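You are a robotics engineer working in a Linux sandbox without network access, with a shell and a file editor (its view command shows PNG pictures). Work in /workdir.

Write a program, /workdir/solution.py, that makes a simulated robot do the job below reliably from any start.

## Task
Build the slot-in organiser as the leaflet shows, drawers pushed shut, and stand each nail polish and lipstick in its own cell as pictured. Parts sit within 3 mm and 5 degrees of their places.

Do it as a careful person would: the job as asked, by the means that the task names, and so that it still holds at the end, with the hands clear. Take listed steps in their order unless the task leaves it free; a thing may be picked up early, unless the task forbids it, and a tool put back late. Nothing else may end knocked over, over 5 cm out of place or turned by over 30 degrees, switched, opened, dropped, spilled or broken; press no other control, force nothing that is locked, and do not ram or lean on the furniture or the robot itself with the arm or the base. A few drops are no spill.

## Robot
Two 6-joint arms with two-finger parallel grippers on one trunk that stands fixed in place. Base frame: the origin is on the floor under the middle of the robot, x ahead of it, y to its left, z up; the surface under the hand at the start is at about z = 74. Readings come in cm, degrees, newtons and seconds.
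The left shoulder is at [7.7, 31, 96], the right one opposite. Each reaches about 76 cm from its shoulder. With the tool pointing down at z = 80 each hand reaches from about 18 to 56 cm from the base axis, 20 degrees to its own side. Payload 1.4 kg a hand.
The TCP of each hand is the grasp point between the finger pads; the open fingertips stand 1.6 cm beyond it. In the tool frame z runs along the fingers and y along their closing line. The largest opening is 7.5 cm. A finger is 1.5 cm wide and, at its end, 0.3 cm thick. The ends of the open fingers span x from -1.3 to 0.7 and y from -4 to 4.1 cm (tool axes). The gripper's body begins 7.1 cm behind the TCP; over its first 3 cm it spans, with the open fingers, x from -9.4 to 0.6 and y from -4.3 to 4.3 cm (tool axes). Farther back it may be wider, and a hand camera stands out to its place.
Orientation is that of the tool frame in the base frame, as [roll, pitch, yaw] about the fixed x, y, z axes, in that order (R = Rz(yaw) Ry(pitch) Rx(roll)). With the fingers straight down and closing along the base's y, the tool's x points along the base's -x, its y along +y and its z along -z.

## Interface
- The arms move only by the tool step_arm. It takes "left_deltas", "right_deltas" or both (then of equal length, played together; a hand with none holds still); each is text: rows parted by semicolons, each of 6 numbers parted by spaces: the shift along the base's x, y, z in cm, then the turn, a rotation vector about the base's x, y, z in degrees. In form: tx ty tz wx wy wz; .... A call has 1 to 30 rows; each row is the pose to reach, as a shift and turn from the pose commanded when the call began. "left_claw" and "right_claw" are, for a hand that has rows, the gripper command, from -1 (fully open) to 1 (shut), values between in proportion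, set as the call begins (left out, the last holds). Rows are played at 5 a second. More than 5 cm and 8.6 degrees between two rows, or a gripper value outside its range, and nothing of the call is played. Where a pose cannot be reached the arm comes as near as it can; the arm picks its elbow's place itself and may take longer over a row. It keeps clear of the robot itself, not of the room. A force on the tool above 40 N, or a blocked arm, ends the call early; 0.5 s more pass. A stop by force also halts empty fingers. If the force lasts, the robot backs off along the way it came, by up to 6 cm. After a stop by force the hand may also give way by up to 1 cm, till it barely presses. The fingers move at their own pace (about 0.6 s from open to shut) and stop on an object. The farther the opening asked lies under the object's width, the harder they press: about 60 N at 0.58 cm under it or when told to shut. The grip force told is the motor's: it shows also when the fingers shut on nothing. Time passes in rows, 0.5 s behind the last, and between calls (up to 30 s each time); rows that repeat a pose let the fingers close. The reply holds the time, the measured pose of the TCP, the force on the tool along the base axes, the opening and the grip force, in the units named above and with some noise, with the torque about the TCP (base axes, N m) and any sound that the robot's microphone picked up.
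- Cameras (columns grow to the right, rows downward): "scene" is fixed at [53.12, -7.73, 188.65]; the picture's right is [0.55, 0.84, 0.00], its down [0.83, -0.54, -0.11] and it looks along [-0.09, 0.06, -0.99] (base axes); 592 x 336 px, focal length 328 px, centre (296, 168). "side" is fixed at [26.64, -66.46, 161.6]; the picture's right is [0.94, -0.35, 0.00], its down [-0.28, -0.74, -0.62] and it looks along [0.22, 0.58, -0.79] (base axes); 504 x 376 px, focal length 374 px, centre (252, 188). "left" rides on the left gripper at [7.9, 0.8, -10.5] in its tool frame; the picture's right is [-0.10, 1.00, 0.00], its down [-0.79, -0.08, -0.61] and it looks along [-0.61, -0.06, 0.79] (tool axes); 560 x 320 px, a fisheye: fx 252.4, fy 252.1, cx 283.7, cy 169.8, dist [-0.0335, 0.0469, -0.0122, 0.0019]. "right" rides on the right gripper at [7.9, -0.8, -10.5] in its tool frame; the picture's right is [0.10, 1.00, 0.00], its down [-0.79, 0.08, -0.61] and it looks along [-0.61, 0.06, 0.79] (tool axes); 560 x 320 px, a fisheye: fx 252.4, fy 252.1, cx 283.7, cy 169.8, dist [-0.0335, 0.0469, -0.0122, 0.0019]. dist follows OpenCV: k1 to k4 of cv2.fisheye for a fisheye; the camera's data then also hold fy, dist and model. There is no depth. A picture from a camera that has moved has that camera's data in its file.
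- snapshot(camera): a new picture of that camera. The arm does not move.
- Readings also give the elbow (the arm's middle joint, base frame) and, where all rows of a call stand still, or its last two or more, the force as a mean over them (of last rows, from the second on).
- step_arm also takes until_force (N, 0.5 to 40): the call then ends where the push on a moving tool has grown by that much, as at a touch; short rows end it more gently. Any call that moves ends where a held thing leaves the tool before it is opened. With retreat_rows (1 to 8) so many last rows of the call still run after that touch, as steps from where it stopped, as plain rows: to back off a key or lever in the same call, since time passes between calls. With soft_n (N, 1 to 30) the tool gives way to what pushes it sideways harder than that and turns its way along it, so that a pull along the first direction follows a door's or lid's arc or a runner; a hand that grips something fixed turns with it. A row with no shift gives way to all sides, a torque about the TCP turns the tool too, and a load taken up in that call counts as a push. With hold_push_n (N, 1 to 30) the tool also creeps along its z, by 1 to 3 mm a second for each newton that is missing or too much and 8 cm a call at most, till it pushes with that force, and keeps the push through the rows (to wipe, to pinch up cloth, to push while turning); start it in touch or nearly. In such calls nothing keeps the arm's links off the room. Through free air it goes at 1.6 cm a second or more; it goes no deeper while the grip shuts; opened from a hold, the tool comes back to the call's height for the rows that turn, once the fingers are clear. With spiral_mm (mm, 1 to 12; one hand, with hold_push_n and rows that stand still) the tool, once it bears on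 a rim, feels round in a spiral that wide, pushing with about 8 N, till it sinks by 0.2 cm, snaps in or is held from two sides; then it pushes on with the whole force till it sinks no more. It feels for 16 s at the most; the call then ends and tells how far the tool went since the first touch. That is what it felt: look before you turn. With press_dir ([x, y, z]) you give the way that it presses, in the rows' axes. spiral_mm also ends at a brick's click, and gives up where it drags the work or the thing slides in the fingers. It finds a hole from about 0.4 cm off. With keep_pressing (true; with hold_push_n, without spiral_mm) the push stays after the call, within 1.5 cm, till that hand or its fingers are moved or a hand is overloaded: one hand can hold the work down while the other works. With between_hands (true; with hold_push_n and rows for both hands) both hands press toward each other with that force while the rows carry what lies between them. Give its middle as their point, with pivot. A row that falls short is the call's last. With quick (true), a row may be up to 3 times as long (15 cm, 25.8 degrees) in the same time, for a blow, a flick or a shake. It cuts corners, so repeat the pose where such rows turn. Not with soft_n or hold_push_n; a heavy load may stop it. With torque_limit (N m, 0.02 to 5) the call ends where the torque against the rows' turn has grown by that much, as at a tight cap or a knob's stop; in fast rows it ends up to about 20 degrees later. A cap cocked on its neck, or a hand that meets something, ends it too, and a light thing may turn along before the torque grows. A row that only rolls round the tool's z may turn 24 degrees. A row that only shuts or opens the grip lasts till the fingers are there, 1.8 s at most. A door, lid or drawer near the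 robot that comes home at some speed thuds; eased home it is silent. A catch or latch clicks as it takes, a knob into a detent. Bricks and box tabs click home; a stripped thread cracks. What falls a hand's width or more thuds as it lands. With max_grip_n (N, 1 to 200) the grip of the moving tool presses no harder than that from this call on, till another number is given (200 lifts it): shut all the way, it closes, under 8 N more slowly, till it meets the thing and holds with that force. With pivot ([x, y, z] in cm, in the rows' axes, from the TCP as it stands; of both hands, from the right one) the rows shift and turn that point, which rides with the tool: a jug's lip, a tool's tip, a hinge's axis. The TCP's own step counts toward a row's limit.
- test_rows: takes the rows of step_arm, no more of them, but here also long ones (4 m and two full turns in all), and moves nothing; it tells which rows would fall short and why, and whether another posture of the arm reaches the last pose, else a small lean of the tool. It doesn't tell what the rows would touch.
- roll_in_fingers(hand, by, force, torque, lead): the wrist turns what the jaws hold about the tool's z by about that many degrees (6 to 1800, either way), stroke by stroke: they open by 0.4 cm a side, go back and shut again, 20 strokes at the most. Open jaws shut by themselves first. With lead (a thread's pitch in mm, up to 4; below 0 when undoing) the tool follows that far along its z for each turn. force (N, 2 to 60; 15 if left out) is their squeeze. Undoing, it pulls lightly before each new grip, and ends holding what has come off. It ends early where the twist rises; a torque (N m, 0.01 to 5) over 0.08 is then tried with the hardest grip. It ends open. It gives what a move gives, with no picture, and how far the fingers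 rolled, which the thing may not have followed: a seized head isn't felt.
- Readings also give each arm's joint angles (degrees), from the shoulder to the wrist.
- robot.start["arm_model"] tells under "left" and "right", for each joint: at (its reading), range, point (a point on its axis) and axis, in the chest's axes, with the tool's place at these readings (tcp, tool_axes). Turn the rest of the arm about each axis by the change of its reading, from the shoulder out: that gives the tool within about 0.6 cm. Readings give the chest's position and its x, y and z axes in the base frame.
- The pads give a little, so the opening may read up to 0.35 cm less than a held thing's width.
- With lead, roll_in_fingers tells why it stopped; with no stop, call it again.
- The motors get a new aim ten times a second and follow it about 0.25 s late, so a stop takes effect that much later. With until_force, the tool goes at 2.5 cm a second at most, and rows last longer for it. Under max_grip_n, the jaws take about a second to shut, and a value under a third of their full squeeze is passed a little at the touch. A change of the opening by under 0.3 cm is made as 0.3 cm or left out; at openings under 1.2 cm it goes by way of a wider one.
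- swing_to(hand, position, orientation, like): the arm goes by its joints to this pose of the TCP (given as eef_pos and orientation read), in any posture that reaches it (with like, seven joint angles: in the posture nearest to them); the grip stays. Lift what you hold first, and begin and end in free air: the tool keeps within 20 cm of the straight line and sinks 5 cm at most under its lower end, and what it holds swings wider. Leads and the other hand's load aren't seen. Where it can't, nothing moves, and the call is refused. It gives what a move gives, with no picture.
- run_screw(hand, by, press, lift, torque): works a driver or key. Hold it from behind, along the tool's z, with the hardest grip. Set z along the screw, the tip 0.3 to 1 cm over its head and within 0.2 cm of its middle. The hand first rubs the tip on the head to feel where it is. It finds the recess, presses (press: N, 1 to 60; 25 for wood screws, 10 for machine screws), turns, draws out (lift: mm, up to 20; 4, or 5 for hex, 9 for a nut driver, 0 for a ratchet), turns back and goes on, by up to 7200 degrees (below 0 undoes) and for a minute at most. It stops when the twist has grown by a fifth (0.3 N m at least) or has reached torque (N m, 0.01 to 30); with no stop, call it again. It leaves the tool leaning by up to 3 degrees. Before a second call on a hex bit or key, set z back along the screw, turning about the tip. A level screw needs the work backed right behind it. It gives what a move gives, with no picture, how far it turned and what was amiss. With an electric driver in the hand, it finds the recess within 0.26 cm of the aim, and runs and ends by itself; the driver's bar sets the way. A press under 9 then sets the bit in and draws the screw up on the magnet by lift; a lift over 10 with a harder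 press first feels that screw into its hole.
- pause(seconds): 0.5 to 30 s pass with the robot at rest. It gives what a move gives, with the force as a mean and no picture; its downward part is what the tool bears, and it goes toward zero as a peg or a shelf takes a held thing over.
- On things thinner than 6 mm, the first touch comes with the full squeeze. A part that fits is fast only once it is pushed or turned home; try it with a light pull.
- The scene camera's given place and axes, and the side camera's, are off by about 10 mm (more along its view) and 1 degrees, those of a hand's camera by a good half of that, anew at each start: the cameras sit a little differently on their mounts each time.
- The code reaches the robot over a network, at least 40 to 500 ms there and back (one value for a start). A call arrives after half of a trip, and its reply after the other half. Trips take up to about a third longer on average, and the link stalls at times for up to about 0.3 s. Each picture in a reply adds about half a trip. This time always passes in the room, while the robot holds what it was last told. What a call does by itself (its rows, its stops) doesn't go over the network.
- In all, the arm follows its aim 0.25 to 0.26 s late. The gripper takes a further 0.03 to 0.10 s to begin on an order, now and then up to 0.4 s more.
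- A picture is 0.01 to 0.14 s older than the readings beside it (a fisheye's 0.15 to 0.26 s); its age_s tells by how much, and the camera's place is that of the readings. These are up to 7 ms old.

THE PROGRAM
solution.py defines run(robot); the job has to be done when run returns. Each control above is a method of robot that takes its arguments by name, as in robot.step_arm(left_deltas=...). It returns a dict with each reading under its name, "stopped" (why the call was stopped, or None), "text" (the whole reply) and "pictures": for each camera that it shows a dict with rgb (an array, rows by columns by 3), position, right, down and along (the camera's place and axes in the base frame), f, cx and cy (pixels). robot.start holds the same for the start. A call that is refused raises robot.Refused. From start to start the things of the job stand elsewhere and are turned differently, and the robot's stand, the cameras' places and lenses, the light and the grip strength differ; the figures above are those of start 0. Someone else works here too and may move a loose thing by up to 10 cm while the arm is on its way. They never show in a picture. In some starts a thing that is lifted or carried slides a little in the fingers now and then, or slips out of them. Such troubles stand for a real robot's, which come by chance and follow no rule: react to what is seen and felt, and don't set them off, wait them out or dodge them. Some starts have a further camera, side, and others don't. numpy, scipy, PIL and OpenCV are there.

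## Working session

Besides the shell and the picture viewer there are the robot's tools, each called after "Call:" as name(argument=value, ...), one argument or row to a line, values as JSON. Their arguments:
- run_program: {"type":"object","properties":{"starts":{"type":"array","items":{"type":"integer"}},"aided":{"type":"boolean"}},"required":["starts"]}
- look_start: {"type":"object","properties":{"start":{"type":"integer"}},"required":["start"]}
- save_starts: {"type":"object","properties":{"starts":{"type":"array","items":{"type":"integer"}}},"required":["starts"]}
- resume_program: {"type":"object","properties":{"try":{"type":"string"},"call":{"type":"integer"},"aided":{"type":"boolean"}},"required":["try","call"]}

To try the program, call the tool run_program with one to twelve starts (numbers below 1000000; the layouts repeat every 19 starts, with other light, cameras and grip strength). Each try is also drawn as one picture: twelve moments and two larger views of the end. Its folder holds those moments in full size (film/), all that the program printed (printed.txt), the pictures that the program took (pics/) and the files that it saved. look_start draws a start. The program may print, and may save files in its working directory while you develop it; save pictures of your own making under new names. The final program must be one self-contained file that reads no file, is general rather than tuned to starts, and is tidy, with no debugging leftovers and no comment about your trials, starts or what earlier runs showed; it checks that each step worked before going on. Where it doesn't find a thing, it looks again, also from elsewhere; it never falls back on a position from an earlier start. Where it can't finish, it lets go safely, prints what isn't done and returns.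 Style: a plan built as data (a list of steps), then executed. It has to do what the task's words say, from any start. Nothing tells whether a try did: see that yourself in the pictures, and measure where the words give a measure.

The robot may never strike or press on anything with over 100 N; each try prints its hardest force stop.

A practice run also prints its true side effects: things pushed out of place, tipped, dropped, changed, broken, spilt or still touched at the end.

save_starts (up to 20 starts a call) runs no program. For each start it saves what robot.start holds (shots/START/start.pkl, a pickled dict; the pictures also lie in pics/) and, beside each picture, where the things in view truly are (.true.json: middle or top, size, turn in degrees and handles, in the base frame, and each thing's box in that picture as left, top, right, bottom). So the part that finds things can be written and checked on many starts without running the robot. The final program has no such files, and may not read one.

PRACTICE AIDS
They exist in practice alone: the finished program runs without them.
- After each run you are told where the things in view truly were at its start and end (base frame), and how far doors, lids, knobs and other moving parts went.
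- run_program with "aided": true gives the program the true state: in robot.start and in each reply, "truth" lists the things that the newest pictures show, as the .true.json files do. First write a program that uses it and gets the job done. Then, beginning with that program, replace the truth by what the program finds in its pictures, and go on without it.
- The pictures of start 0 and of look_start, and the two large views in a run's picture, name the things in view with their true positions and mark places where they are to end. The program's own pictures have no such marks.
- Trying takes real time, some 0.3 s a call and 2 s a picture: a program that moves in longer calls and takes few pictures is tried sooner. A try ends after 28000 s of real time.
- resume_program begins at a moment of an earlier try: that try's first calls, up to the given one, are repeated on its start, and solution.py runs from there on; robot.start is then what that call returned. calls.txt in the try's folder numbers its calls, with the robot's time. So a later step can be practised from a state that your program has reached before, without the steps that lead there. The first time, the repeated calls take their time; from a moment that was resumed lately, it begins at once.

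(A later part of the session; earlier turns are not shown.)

View /workdir/v/m0.png

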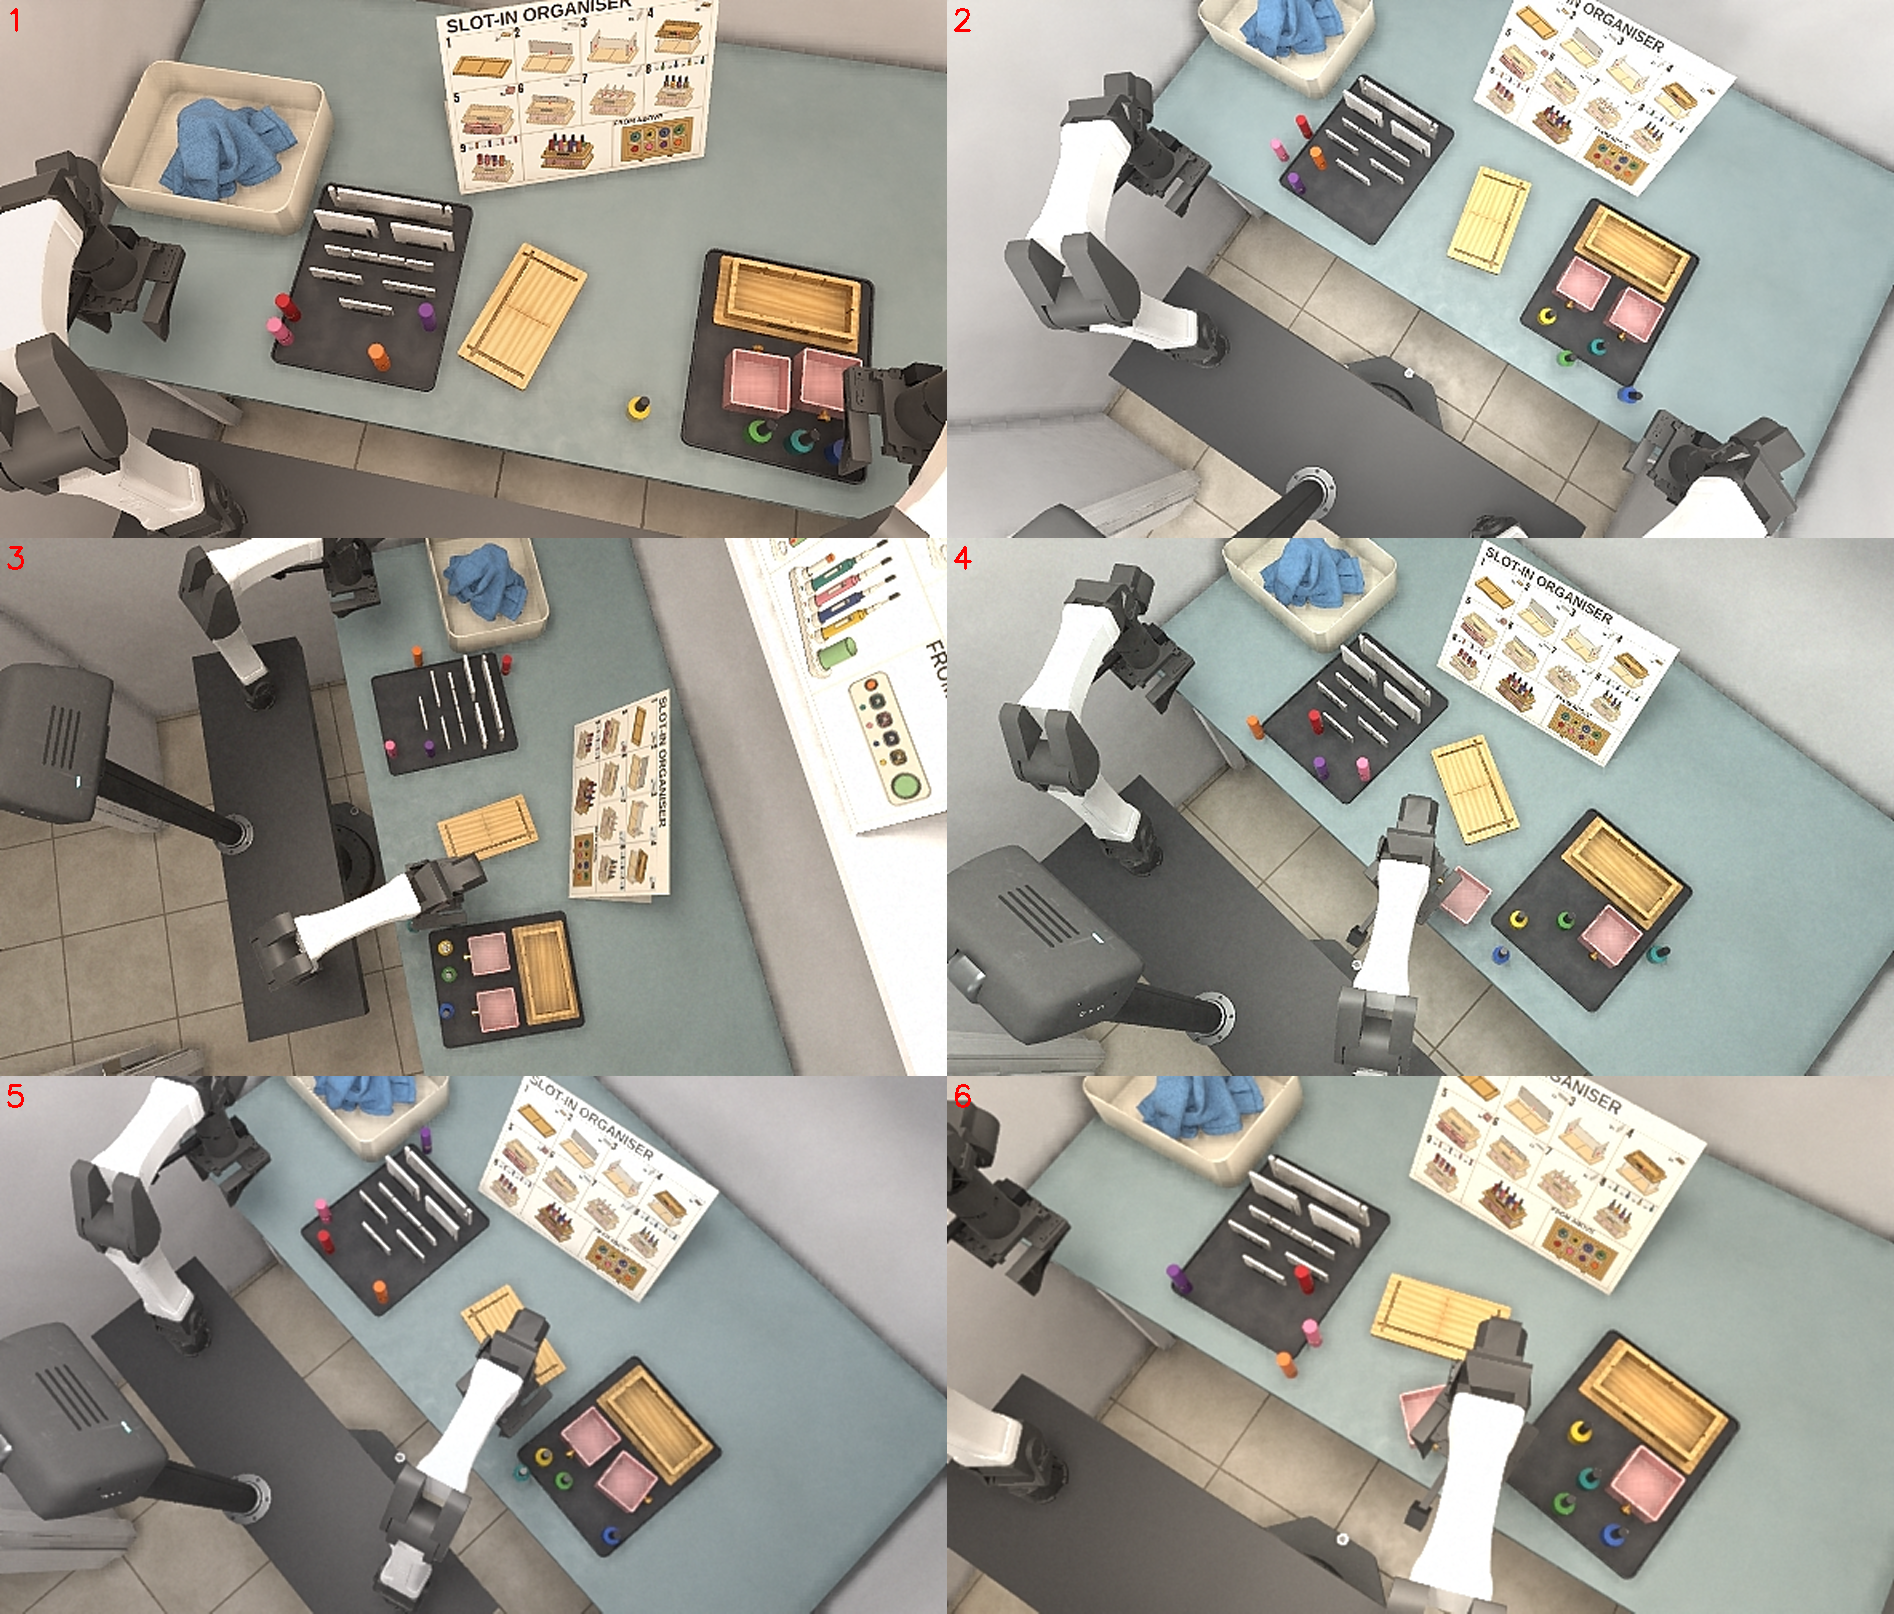

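View /workdir/v/m1.png

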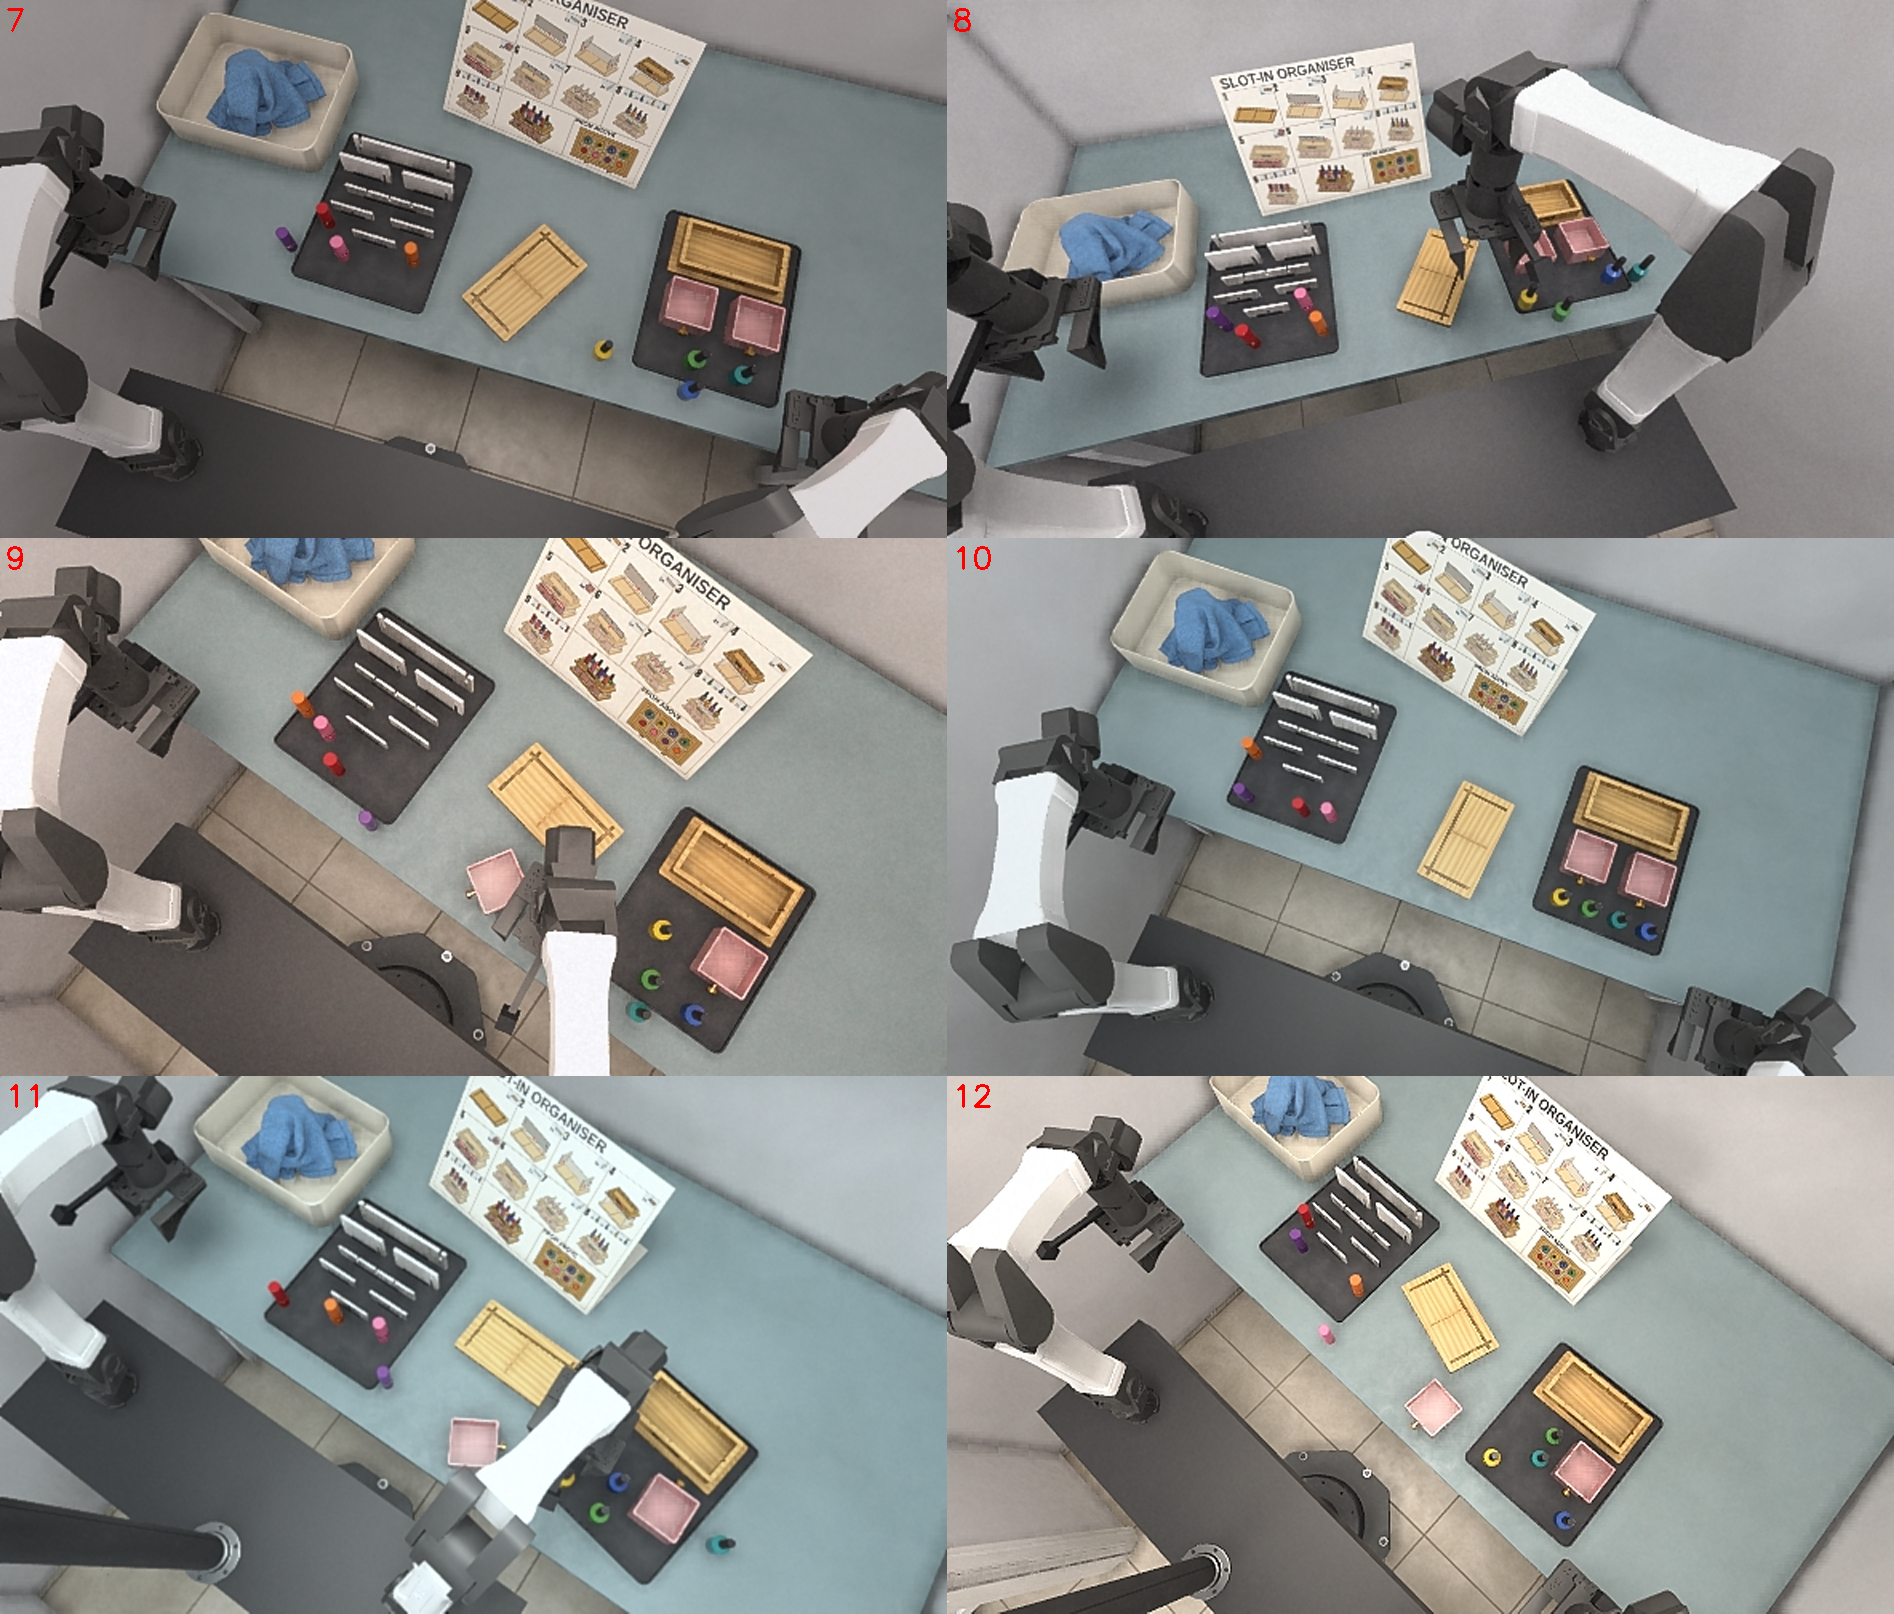

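View /workdir/v/m2.png

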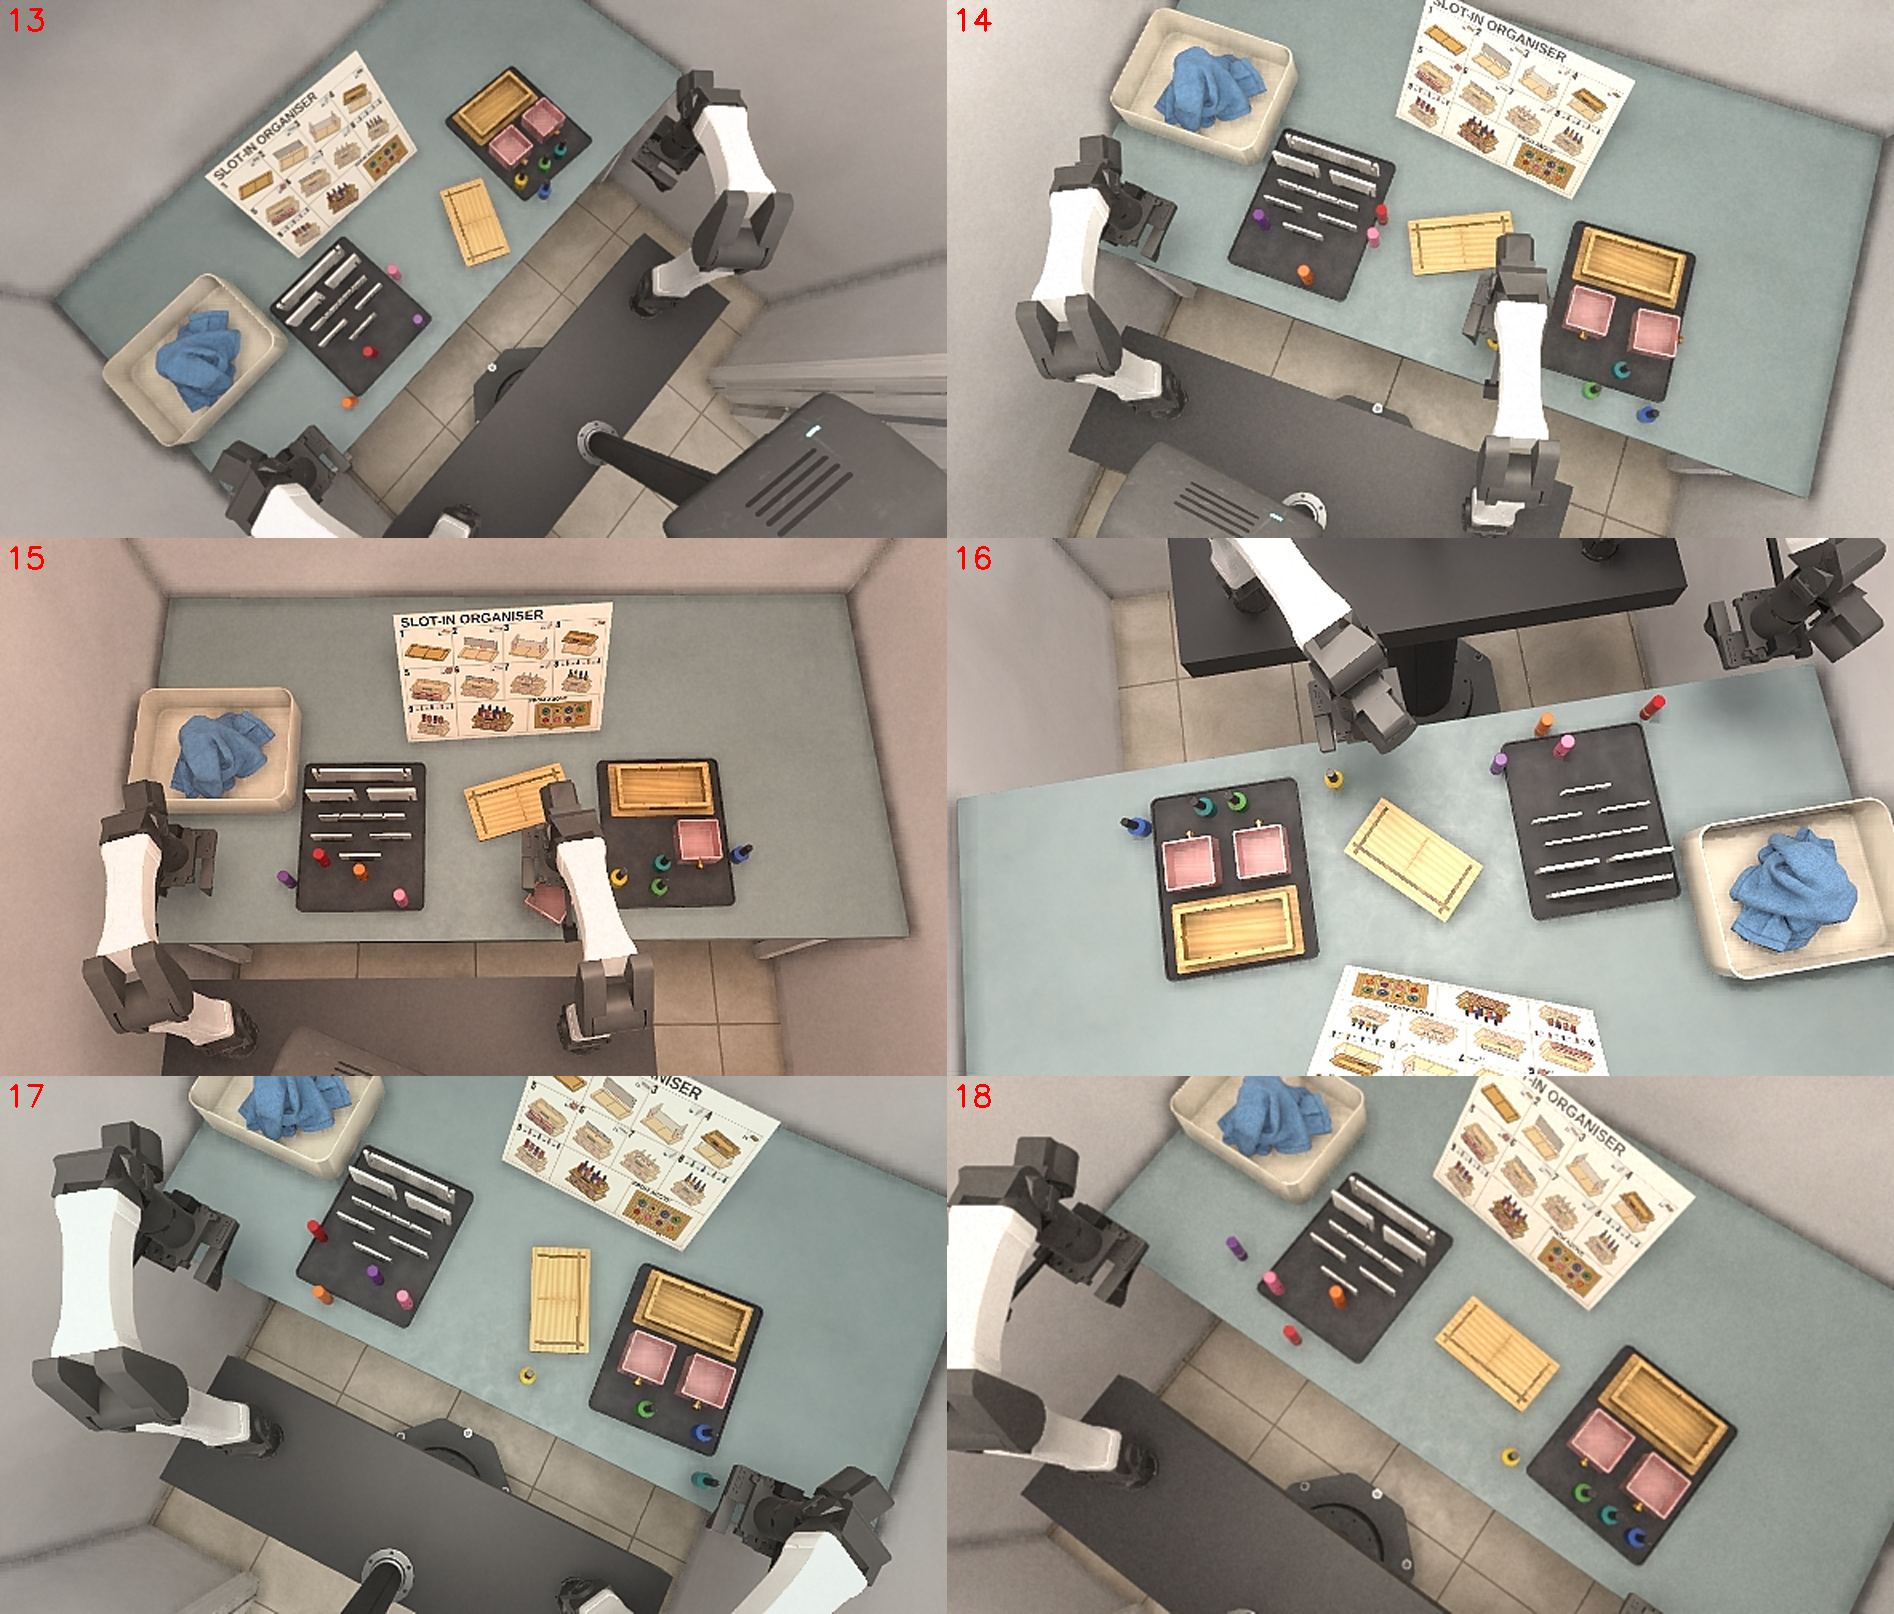

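```bash
cd /workdir; mkdir -p tools; cat > tools/tab.py <<'E'
import json,glob,pickle,sys
import numpy as np
def things(s):
    out={}
    for f in glob.glob(f'shots/{s}/pics/*.true.json'):
        for t in json.load(open(f))['things']:
            out[(t['name'],tuple(t['centre']))]=t
    return list(out.values())
if __name__=='__main__':
  for s in range(19):
    T=things(s)
    def g(n): return ' '.join('(%.1f,%.1f,%.1f|%d)'%(*t['centre'],t['yaw']) for t in T if n in t['name'])
    print(s,'base',g('base'),'back',g('back'),'deck',g('deck'),'drawer',g('drawer'))
  names=set()
  for s in range(19):
    T=things(s)
    for t in T: names.add((t['name'],tuple(t['size']),tuple(k for k in t if k not in ('name','centre','size','yaw','tilt','foot_top_z','box'))))
    print(s,' '.join('%s(%.0f,%.0f,%.1f)'%(t['name'][:3],*t['centre']) for t in T if 'polish' in t['name'] or 'lipst' in t['name']))
  for n in sorted(names): print(n)
  for s in range(19):
    d=pickle.load(open(f'shots/{s}/start.pkl','rb'))
    p=d['pictures']['scene']
    print(s,d['left_eef_pos'],d['right_eef_pos'],d['chest position'],p['position'],p['f'],p['rgb'].shape,d['pictures']['left']['f'],d['pictures']['left']['rgb'].shape,d['pictures']['right']['f'])
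E
python3 tools/tab.py
```

```text
0 base (51.7,-5.2,75.0|14) back (63.7,26.5,77.5|-90) deck (60.5,-36.5,76.2|-90) drawer (47.7,-30.5,76.7|-90) (47.7,-42.5,76.7|-90)
1 base (45.2,-2.8,75.0|-19) back (58.7,21.5,77.5|-90) deck (54.5,-42.6,76.2|-92) drawer (41.2,-38.2,76.7|90) (41.5,-48.1,76.7|-92)
2 base (58.3,-0.3,75.0|-169) back (68.7,29.4,77.5|-92) deck (67.7,-29.3,76.2|-90) drawer (54.9,-23.3,76.7|-90) (54.9,-35.3,76.7|-90)
3 base (50.3,-9.8,75.0|-174) back (58.7,21.5,77.5|-90) deck (55.7,-43.9,76.2|-94) drawer (43.4,-37.1,76.7|-94) (42.6,-49.1,76.7|-94)
4 base (61.0,-3.2,75.0|-118) back (68.7,26.5,77.5|-90) deck (67.6,-36.1,76.2|-90) drawer (42.3,-15.7,76.2|-175) (54.8,-42.1,76.7|-90)
5 base (52.6,-8.7,75.0|80) back (63.7,26.5,77.5|-90) deck (61.6,-39.7,76.2|-93) drawer (49.2,-33.0,76.7|-93) (49.2,-44.5,76.7|8)
6 base (59.4,-4.1,75.0|103) back (68.7,26.5,77.5|-90) deck (64.5,-40.9,76.2|-99) drawer (43.4,-11.6,76.2|-46) (50.9,-44.7,76.7|-99)
7 base (51.5,-13.1,75.0|-31) back (68.6,15.6,77.5|-91) deck (66.6,-48.9,76.2|-92) drawer (54.0,-42.5,76.7|-92) (53.6,-54.5,76.7|-92)
8 base (43.1,-15.1,75.0|147) back (59.8,20.1,77.5|-92) deck (55.5,-41.5,76.2|-90) drawer (42.7,-35.5,76.7|-90) (42.7,-47.5,76.7|-90)
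9 base (54.6,-2.6,75.0|-101) back (63.7,31.5,77.5|-90) deck (61.6,-33.1,76.2|-89) drawer (37.9,-1.5,76.2|-121) (48.9,-39.3,76.7|-89)
10 base (50.3,-4.4,75.0|-7) back (68.7,31.5,77.5|-90) deck (66.4,-34.3,76.2|-92) drawer (53.7,-28.0,76.7|-92) (53.4,-40.0,76.7|-92)
11 base (51.5,-20.0,75.0|-94) back (58.7,11.5,77.5|-90) deck (56.1,-51.2,76.2|-101) drawer (33.1,-23.2,76.2|30) (42.4,-55.1,76.7|87)
12 base (59.9,2.2,75.0|-108) back (71.2,30.9,77.5|-91) deck (65.5,-31.5,76.2|-88) drawer (42.4,-8.6,76.2|-95) (52.8,-37.9,76.7|-88)
13 base (49.7,-21.5,75.0|-28) back (68.7,16.5,77.5|-90) deck (67.4,-49.6,76.2|-95) drawer (55.2,-42.5,76.7|-95) (54.1,-54.5,76.7|-95)
14 base (55.4,-10.1,75.0|-65) back (63.7,21.5,77.5|-90) deck (62.0,-44.0,76.2|-88) drawer (48.9,-38.5,76.7|-88) (49.9,-52.8,76.7|7)
15 base (53.4,-21.4,75.0|-74) back (58.7,11.5,77.5|-90) deck (55.8,-51.2,76.2|-89) drawer (33.3,-27.6,76.2|57) (43.1,-57.3,76.7|-89)
16 base (53.5,-10.2,75.0|-134) back (63.7,21.5,77.5|-90) deck (60.5,-41.5,76.2|-90) drawer (47.7,-35.5,76.7|-90) (47.7,-47.5,76.7|-90)
17 base (54.4,-6.6,75.0|-157) back (63.7,31.5,77.5|-90) deck (63.0,-31.7,76.2|-86) drawer (49.8,-26.5,76.7|-86) (50.6,-38.5,76.7|-86)
18 base (58.8,-7.8,75.0|84) back (70.5,24.6,77.5|-92) deck (66.6,-39.4,76.2|-96) drawer (54.5,-32.1,76.7|-96) (53.2,-44.1,76.7|-96)
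0 tea(34,-37,78.0) yel(41,-22,78.0) blu(34,-43,78.0) gre(40,-38,78.5) red(55,12,77.7)
1 tea(33,-45,78.5) yel(33,-22,78.0) blu(33,-50,78.5) gre(33,-39,78.5) red(38,33,78.2)
2 tea(46,-32,78.5) yel(46,-21,78.5) blu(41,-42,78.0) gre(41,-28,78.0) red(54,44,77.7)
3 tea(29,-27,78.0) yel(35,-34,78.5) blu(32,-47,78.5) gre(35,-40,78.5) red(64,29,77.7)
4 tea(59,-51,78.0) yel(46,-27,78.5) blu(39,-29,78.0) gre(52,-34,78.5) red(49,30,78.2)
5 tea(36,-29,78.0) yel(41,-30,78.5) blu(40,-49,78.5) gre(40,-36,78.5) red(38,32,78.2)
6 tea(48,-37,78.5) yel(54,-33,78.5) blu(42,-44,78.5) gre(43,-36,78.5) red(53,19,78.2)
7 tea(45,-54,78.5) yel(42,-30,78.0) blu(40,-45,78.0) gre(45,-45,78.5) red(52,26,78.2)
8 tea(33,-56,78.0) yel(33,-31,78.5) blu(34,-50,78.5) gre(29,-37,78.0) red(36,24,78.2)
9 tea(35,-32,78.0) yel(48,-28,78.5) blu(40,-39,78.5) gre(40,-30,78.5) red(38,32,78.2)
10 tea(45,-37,78.5) yel(45,-25,78.5) blu(45,-42,78.5) gre(45,-31,78.5) red(44,28,78.2)
11 tea(42,-66,78.0) yel(37,-39,78.5) blu(41,-46,78.5) gre(35,-46,78.5) red(35,23,78.2)
12 tea(50,-30,78.5) yel(44,-23,78.5) blu(44,-41,78.5) gre(55,-30,78.5) red(55,40,78.2)
13 tea(46,-51,78.5) yel(48,-37,78.5) blu(42,-40,78.0) gre(46,-45,78.5) red(45,19,78.2)
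14 tea(41,-48,78.5) yel(38,-23,78.0) blu(34,-55,78.0) gre(35,-44,78.0) red(55,7,77.7)
15 tea(39,-50,78.5) yel(36,-41,78.5) blu(41,-66,78.0) gre(34,-48,78.5) red(41,19,78.2)
16 tea(39,-44,78.5) yel(38,-22,78.0) blu(40,-56,78.0) gre(39,-39,78.5) red(34,36,77.7)
17 tea(34,-46,78.0) yel(38,-7,78.0) blu(42,-42,78.5) gre(41,-30,78.5) red(45,43,78.2)
18 tea(45,-40,78.5) yel(44,-20,78.0) blu(44,-46,78.5) gre(46,-34,78.5) red(39,25,77.7)
('back panel', (20.2, 0.6, 6.0), ())
('blue nail polish', (3.1, 3.0, 8.0), ())
('green nail polish', (3.1, 3.0, 8.0), ())
('long divider', (17.7, 0.4, 3.0), ())
('organiser base', (21.4, 11.6, 2.0), ())
('red lipstick', (2.2, 2.2, 7.4), ())
('short divider', (8.3, 0.4, 3.0), ())
('side panel', (9.8, 0.6, 6.0), ())
('small drawer', (8.2, 9.8, 4.4), ())
('teal nail polish', (3.1, 3.0, 8.0), ())
('top deck', (21.4, 11.6, 3.4), ())
('yellow nail polish', (3.1, 3.0, 8.0), ())
0 [27.07, 45.58, 95.95] [29.89, -14.82, 99.26] [-0.01, 0.0, 96.0] [ 53.12  -7.73 188.65] 327.9 (336, 592, 3) 252.4 (320, 560, 3) 252.4
1 [26.54, 45.85, 96.01] [25.76, -46.75, 98.95] [-0.0, 0.01, 95.98] [  7.48  -5.86 183.65] 461.6 (336, 592, 3) 252.4 (320, 560, 3) 252.4
2 [24.36, 48.99, 95.91] [27.94, -44.09, 98.01] [-0.01, -0.0, 96.0] [ 22.95  -6.53 185.5 ] 338.2 (336, 592, 3) 252.4 (320, 560, 3) 252.4
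3 [28.86, 42.29, 99.23] [32.05, -23.03, 96.05] [0.0, -0.0, 96.01] [ 40.32 -32.54 222.89] 394.6 (336, 592, 3) 252.4 (320, 560, 3) 252.4
4 [26.24, 46.11, 100.19] [30.82, -12.09, 96.02] [0.0, -0.0, 96.0] [ 13.91 -30.65 218.53] 461.6 (336, 592, 3) 252.4 (320, 560, 3) 252.4
5 [26.64, 45.34, 98.5] [35.06, -18.22, 95.98] [-0.01, -0.0, 96.0] [ 17.98 -33.21 218.67] 459.5 (336, 592, 3) 252.4 (320, 560, 3) 252.4
6 [26.73, 46.08, 98.35] [34.78, -18.69, 96.0] [-0.01, 0.0, 96.01] [ 21.29 -23.1  185.78] 440.8 (336, 592, 3) 252.4 (320, 560, 3) 252.4
7 [28.76, 42.28, 100.31] [28.22, -56.99, 96.02] [-0.0, -0.0, 96.0] [ 13.95 -12.82 187.17] 395.0 (336, 592, 3) 252.4 (320, 560, 3) 252.4
8 [29.28, 41.5, 95.86] [28.64, -17.08, 101.07] [0.0, 0.02, 96.0] [  2.72  -1.72 147.75] 248.8 (336, 592, 3) 252.4 (320, 560, 3) 252.4
9 [23.81, 49.01, 100.03] [31.56, -10.86, 95.9] [0.01, -0.02, 96.01] [ 27.87  -5.03 187.94] 416.1 (336, 592, 3) 252.4 (320, 560, 3) 252.4
10 [26.33, 46.28, 98.62] [26.06, -46.46, 95.88] [-0.02, 0.01, 95.98] [ 25.45  -3.09 185.88] 349.4 (336, 592, 3) 252.4 (320, 560, 3) 252.4
11 [30.03, 39.61, 95.59] [35.26, -35.98, 95.89] [0.0, 0.01, 95.99] [ 14.25 -32.52 187.12] 407.6 (336, 592, 3) 252.4 (320, 560, 3) 252.4
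12 [24.73, 48.34, 95.83] [27.35, -44.32, 100.48] [-0.0, -0.0, 96.0] [ 30.28 -18.67 183.89] 340.8 (336, 592, 3) 252.4 (320, 560, 3) 252.4
13 [29.93, 39.5, 95.96] [20.41, -51.89, 96.01] [0.01, 0.0, 95.99] [ 22.25   7.83 189.3 ] 294.5 (336, 592, 3) 252.4 (320, 560, 3) 252.4
14 [28.51, 43.19, 95.81] [32.86, -21.91, 98.88] [-0.02, -0.01, 96.01] [ 11.05 -15.1  221.3 ] 461.6 (336, 592, 3) 252.4 (320, 560, 3) 252.4
15 [30.47, 38.64, 95.75] [29.84, -25.77, 95.96] [-0.01, 0.0, 96.01] [  4.36 -11.04 221.18] 461.6 (336, 592, 3) 252.4 (320, 560, 3) 252.4
16 [27.65, 43.87, 95.77] [30.16, -14.41, 96.01] [-0.03, -0.01, 96.01] [ 64.31 -10.48 189.46] 408.7 (336, 592, 3) 252.4 (320, 560, 3) 252.4
17 [25.66, 47.28, 102.19] [26.73, -45.45, 95.77] [-0.01, -0.01, 95.99] [ 24.77  -3.07 185.44] 347.1 (336, 592, 3) 252.4 (320, 560, 3) 252.4
18 [26.3, 46.02, 101.7] [26.05, -46.53, 95.81] [-0.0, -0.02, 95.99] [ 28.86 -10.49 189.11] 375.0 (336, 592, 3) 252.4 (320, 560, 3) 252.4
```

Call:
look_start(
  start=1,
)

```text
time_s: 0.0
left_eef_pos: [26.54, 45.85, 96.01]
left_orientation: [179.4, -0.2, 180.0]
left_wrist_force: [0.3, -0.6, -0.4]
left_moment: [0.01, 0.01, 0.0]
left_grip_width: 7.51
left_gripper_force: 0.1
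left_joint angles: [-32.2, 5.1, 0.0, 103.8, 70.9, 90.6, -32.2]
left_elbow: [9.69, 32.29, 122.29]
right_eef_pos: [25.76, -46.75, 98.95]
right_orientation: [-179.3, -0.3, 180.0]
right_wrist_force: [0.4, 0.2, 0.1]
right_moment: [-0.03, 0.01, 0.0]
right_grip_width: 7.51
right_gripper_force: 0.1
right_joint angles: [-34.3, 4.6, 0.0, 97.6, 77.6, 90.8, -34.3]
right_elbow: [9.41, -32.29, 122.29]
chest position: [-0.0, 0.01, 95.98]
chest axes: [[1.0, -0.0002, 0.0], [0.0002, 1.0, 0.0], [0.0, 0.0, 1.0]]
pictures: runs/002_start1/pics/000_scene.png, runs/002_start1/pics/000_right.png, runs/002_start1/pics/000_left.png, runs/002_start1/pics/000_side.png
```

View /workdir/runs/002_start1/pics/000_scene.png

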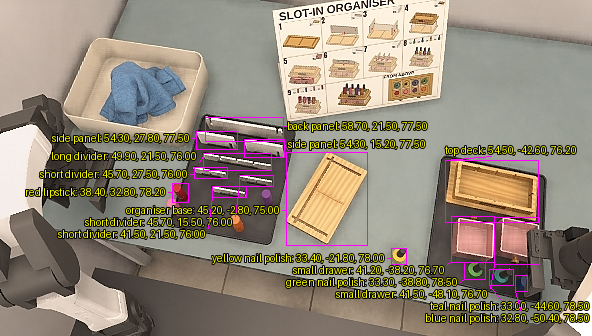

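```bash
cd /workdir; cat > tools/explib.py <<'E'
import numpy as np, cv2, time, pickle
from scipy.spatial.transform import Rotation as Ro
def Rz(a): return Ro.from_euler('z',a,degrees=True).as_matrix()
def Ry(a): return Ro.from_euler('y',a,degrees=True).as_matrix()
def Rx(a): return Ro.from_euler('x',a,degrees=True).as_matrix()
DOWN=np.diag([-1.,1,-1])
class Arm:
    def __init__(s,robot,h):
        s.r=robot; s.h=h
        s.last=robot.start
        s.p,s.R=s.read(robot.start)
    def read(s,r):
        return np.array(r[s.h+'_eef_pos'],float),Ro.from_euler('xyz',r[s.h+'_orientation'],degrees=True).as_matrix()
    def go(s,p,R=None,step=3.,ang=7.,hold=0,**kw):
        p=np.array(p,float); R=s.R if R is None else R
        d=p-s.p; w=Ro.from_matrix(R@s.R.T).as_rotvec(degrees=True)
        n=max(1,int(np.ceil(max(np.linalg.norm(d)/step,np.linalg.norm(w)/ang))))
        if n+hold>30:
            s.go(s.p+d/2,Ro.from_rotvec(w/2,degrees=True).as_matrix()@s.R,step,ang)
            return s.go(p,R,step,ang,hold,**kw)
        rows=[np.r_[d,w]*min(1,(i+1)/n) for i in range(n+hold)]
        if 'claw' in kw: kw[s.h+'_claw']=kw.pop('claw')
        r=s.r.step_arm(**{s.h+'_deltas':';'.join(' '.join('%.4f'%x for x in q) for q in rows)},**kw)
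        s.p,s.R=p,R; s.last=r
        q,Q=s.read(r)
        print(s.h,'t',r['time_s'],'cmd',p.round(2),'err',(q-p).round(2),Ro.from_matrix(Q@R.T).as_rotvec(degrees=True).round(2),'F',r[s.h+'_wrist_force'],'w',r[s.h+'_grip_width'],r['stopped'],list(r.get('pictures',{})))
        return r
E
cat tools/explib.py > solution.py; cat >> solution.py <<'E'
def run(robot):
    print([a for a in dir(robot) if not a.startswith('_')])
    L=Arm(robot,'left'); R=Arm(robot,'right')
    r=R.go([35,-10,100],DOWN)
    print(r['text']); print(r.keys())
    r=robot.snapshot(camera='right'); print(r['text']); print(r.keys())
    print(r.get('truth'))
    # leaflet
    for p,a in [([62,0,98],-25),([66,6,98],-25),([66,-8,96],-25),([66,-8,88],-25),([66,2,88],-25),([66,10,88],-25)]:
        R.go(p,Ry(a)@DOWN,hold=2); r=robot.snapshot(camera='right')
    R.go([52,-5,95],DOWN)
    for p,y,a in [([54,-5,85],0,20),([52,-5,80],90,0),([52,-5,84],90,0),([52,-5,80],0,0)]:
        R.go(p,Rz(y)@Ry(a)@DOWN,hold=2); r=robot.snapshot(camera='right')
    R.go([52,-5,95],DOWN)
    R.go([60,-36,95],DOWN)
    for p,y,a in [([61,-36.5,85],0,0),([62,-36.5,85],0,20),([60.5,-36.5,85],70,0),([48,-31,86],0,0),([48,-36,87],70,0)]:
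        R.go(p,Rz(y)@Ry(a)@DOWN,hold=2); r=robot.snapshot(camera='right')
    R.go([40,-40,98],DOWN)
    L.go([50,26,98],DOWN)
    for p,y,a in [([64,26.5,86],0,-10),([60,26.5,86],0,0),([55,26.5,85],0,0),([62,26.5,86],-80,0),([62,33,85],-80,0),([62,20,85],-80,0),([55,26.5,86],-80,0)]:
        L.go(p,Rz(y)@Ry(a)@DOWN,hold=2); r=robot.snapshot(camera='left')
E
```

```text
(no output)
```

Call:
run_program(
  starts=[0],
  aided=true,
)

```text
start 0: the program ran to its end; ended at 55 s after 51 calls; force stops 0; side effects: none; picture: runs/003_start0/film.png
truly, at the start (base frame, cm): organiser base middle [51.7, -5.2, 75.0], turned 14.0 degrees; back panel middle [63.7, 26.5, 77.5], turned -90.0 degrees; side panel middle [59.3, 32.8, 77.5], turned -90.0 degrees; side panel middle [59.3, 20.2, 77.5], turned -90.0 degrees; small drawer middle [47.7, -30.5, 76.7], turned -90.0 degrees; small drawer middle [47.7, -42.5, 76.7], turned -90.0 degrees; top deck middle [60.5, -36.5, 76.2], turned -90.0 degrees; long divider middle [54.9, 26.5, 76.0], turned -90.0 degrees; short divider middle [50.7, 32.5, 76.0], turned -90.0 degrees; short divider middle [50.7, 20.5, 76.0], turned -90.0 degrees; short divider middle [46.5, 26.5, 76.0], turned -90.0 degrees; teal nail polish middle [33.6, -36.9, 78.0], turned 130.0 degrees; yellow nail polish middle [41.2, -21.6, 78.0], turned -24.0 degrees; blue nail polish middle [33.9, -42.9, 78.0], turned -93.0 degrees; green nail polish middle [39.7, -37.6, 78.5], turned -81.0 degrees; red lipstick middle [55.0, 12.0, 77.7], turned 39.0 degrees
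truly, at the end (base frame, cm): organiser base middle [51.7, -5.2, 75.0], turned 14.0 degrees; back panel middle [63.7, 26.5, 77.5], turned -90.0 degrees; side panel middle [59.3, 32.8, 77.5], turned -90.0 degrees; side panel middle [59.3, 20.2, 77.5], turned -90.0 degrees; small drawer middle [47.7, -30.5, 76.7], turned -90.0 degrees; small drawer middle [47.7, -42.5, 76.7], turned -90.0 degrees; top deck middle [60.5, -36.5, 76.2], turned -90.0 degrees; long divider middle [54.9, 26.5, 76.0], turned -90.0 degrees; short divider middle [50.7, 32.5, 76.0], turned -90.0 degrees; short divider middle [50.7, 20.5, 76.0], turned -90.0 degrees; short divider middle [46.5, 26.5, 76.0], turned -90.0 degrees; teal nail polish middle [33.6, -36.9, 78.0], turned 130.0 degrees; yellow nail polish middle [41.2, -21.6, 78.0], turned -24.0 degrees; blue nail polish middle [33.9, -42.9, 78.0], turned -93.0 degrees; green nail polish middle [39.7, -37.6, 78.5], turned -81.0 degrees; red lipstick middle [55.0, 12.0, 77.7], turned 39.0 degrees
 None []
right t 10.6 cmd [66. 10. 88.] err [-25.58 -13.75   1.56] [ 0.74 19.4   0.41] F [0.4, 0.4, 0.3] w 7.49 None []
right t 13.0 cmd [52. -5. 95.] err [-25.24 -13.71   1.22] [ 0.03 19.4  -0.2 ] F [1.0, 0.8, -0.1] w 7.49 None []
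right t 14.7 cmd [54. -5. 85.] err [-25.42 -13.84   1.19] [-0.07 19.   -0.05] F [-1.2, -0.1, 1.0] w 7.49 None []
right t 18.6 cmd [52. -5. 80.] err [-25.55 -13.7    1.23] [-19.7    1.01  -0.27] F [0.9, -0.1, 0.0] w 7.49 None []
right t 20.0 cmd [52. -5. 84.] err [-25.6  -13.83   1.14] [-19.7    0.97  -0.07] F [-0.1, 0.4, -0.3] w 7.49 None []
right t 23.7 cmd [52. -5. 80.] err [-25.54 -13.8    1.3 ] [ 0.06 19.7   0.18] F [0.1, 1.0, 0.0] w 7.49 None []
right t 25.4 cmd [52. -5. 95.] err [-25.46 -13.87   0.95] [-0.  19.7  0. ] F [0.3, 0.1, -1.8] w 7.49 None []
right t 27.1 cmd [ 60. -36.  95.] err [-29.7    3.36   1.  ] [ 0.63 19.1  -0.3 ] F [0.3, 0.3, -0.1] w 7.49 None []
right t 28.9 cmd [ 61.  -36.5  85. ] err [-29.62   3.09   1.15] [ 0.71 18.8  -0.21] F [-0.4, 1.4, 0.7] w 7.49 None []
right t 30.5 cmd [ 62.  -36.5  85. ] err [-29.86   3.04   0.93] [ 0.47 17.5  -0.44] F [-0.5, 0.0, -0.3] w 7.49 None []
right t 33.8 cmd [ 60.5 -36.5  85. ] err [-29.95   3.11   0.71] [-16.85   6.91  -0.31] F [2.0, 0.5, 0.0] w 7.49 None []
right t 37.0 cmd [ 48. -31.  86.] err [-29.7    2.88   0.79] [-0.34 18.1   1.5 ] F [0.4, 0.2, 0.8] w 7.49 None []
right t 37.9 cmd [ 48. -36.  87.] err [-29.7    7.88  -0.21] [-11.31  15.53 -67.89] F [0.9, -0.1, -0.2] w 7.49 None []
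right t 38.8 cmd [ 40. -40.  98.] err [-21.7   11.88 -11.21] [-0.34 18.1   1.5 ] F [0.2, -0.6, -0.5] w 7.49 None []
left t 41.2 cmd [50. 26. 98.] err [-4.72  4.03 -0.4 ] [ 0.1 -0.7  0. ] F [-3.0, -0.9, -1.9] w 7.49 None []
left t 42.9 cmd [64.  26.5 86. ] err [-7.21  3.82  2.5 ] [ 0.3  -0.5   0.15] F [-2.1, 0.7, -0.1] w 7.49 None []
left t 44.0 cmd [60.  26.5 86. ] err [-5.    3.79  1.79] [ 0.2  -6.1   0.01] F [-3.7, -0.8, -0.7] w 7.49 None []
left t 45.4 cmd [55.  26.5 85. ] err [-6.89  3.78  2.15] [ 0.2 -1.1  0.1] F [3.8, -0.2, 0.2] w 7.49 None []
left t 48.9 cmd [62.  26.5 86. ] err [-7.24  4.    2.24] [-0.88 -0.77  0.31] F [-1.4, 0.5, -0.6] w 7.49 None []
left t 50.5 cmd [62. 33. 85.] err [-7.33  3.83  2.31] [-0.65 -0.32  0.2 ] F [-1.3, -1.0, 0.4] w 7.49 None []
left t 52.6 cmd [62. 20. 85.] err [-7.21  4.    2.19] [-1.08 -0.8  -0.09] F [-2.3, -0.3, -0.3] w 7.49 None []
left t 54.4 cmd [55.  26.5 86. ] err [-7.5   3.86  1.65] [-0.76  0.27  0.1 ] F [-0.4, -0.4, 0.2] w 7.49 None []
```

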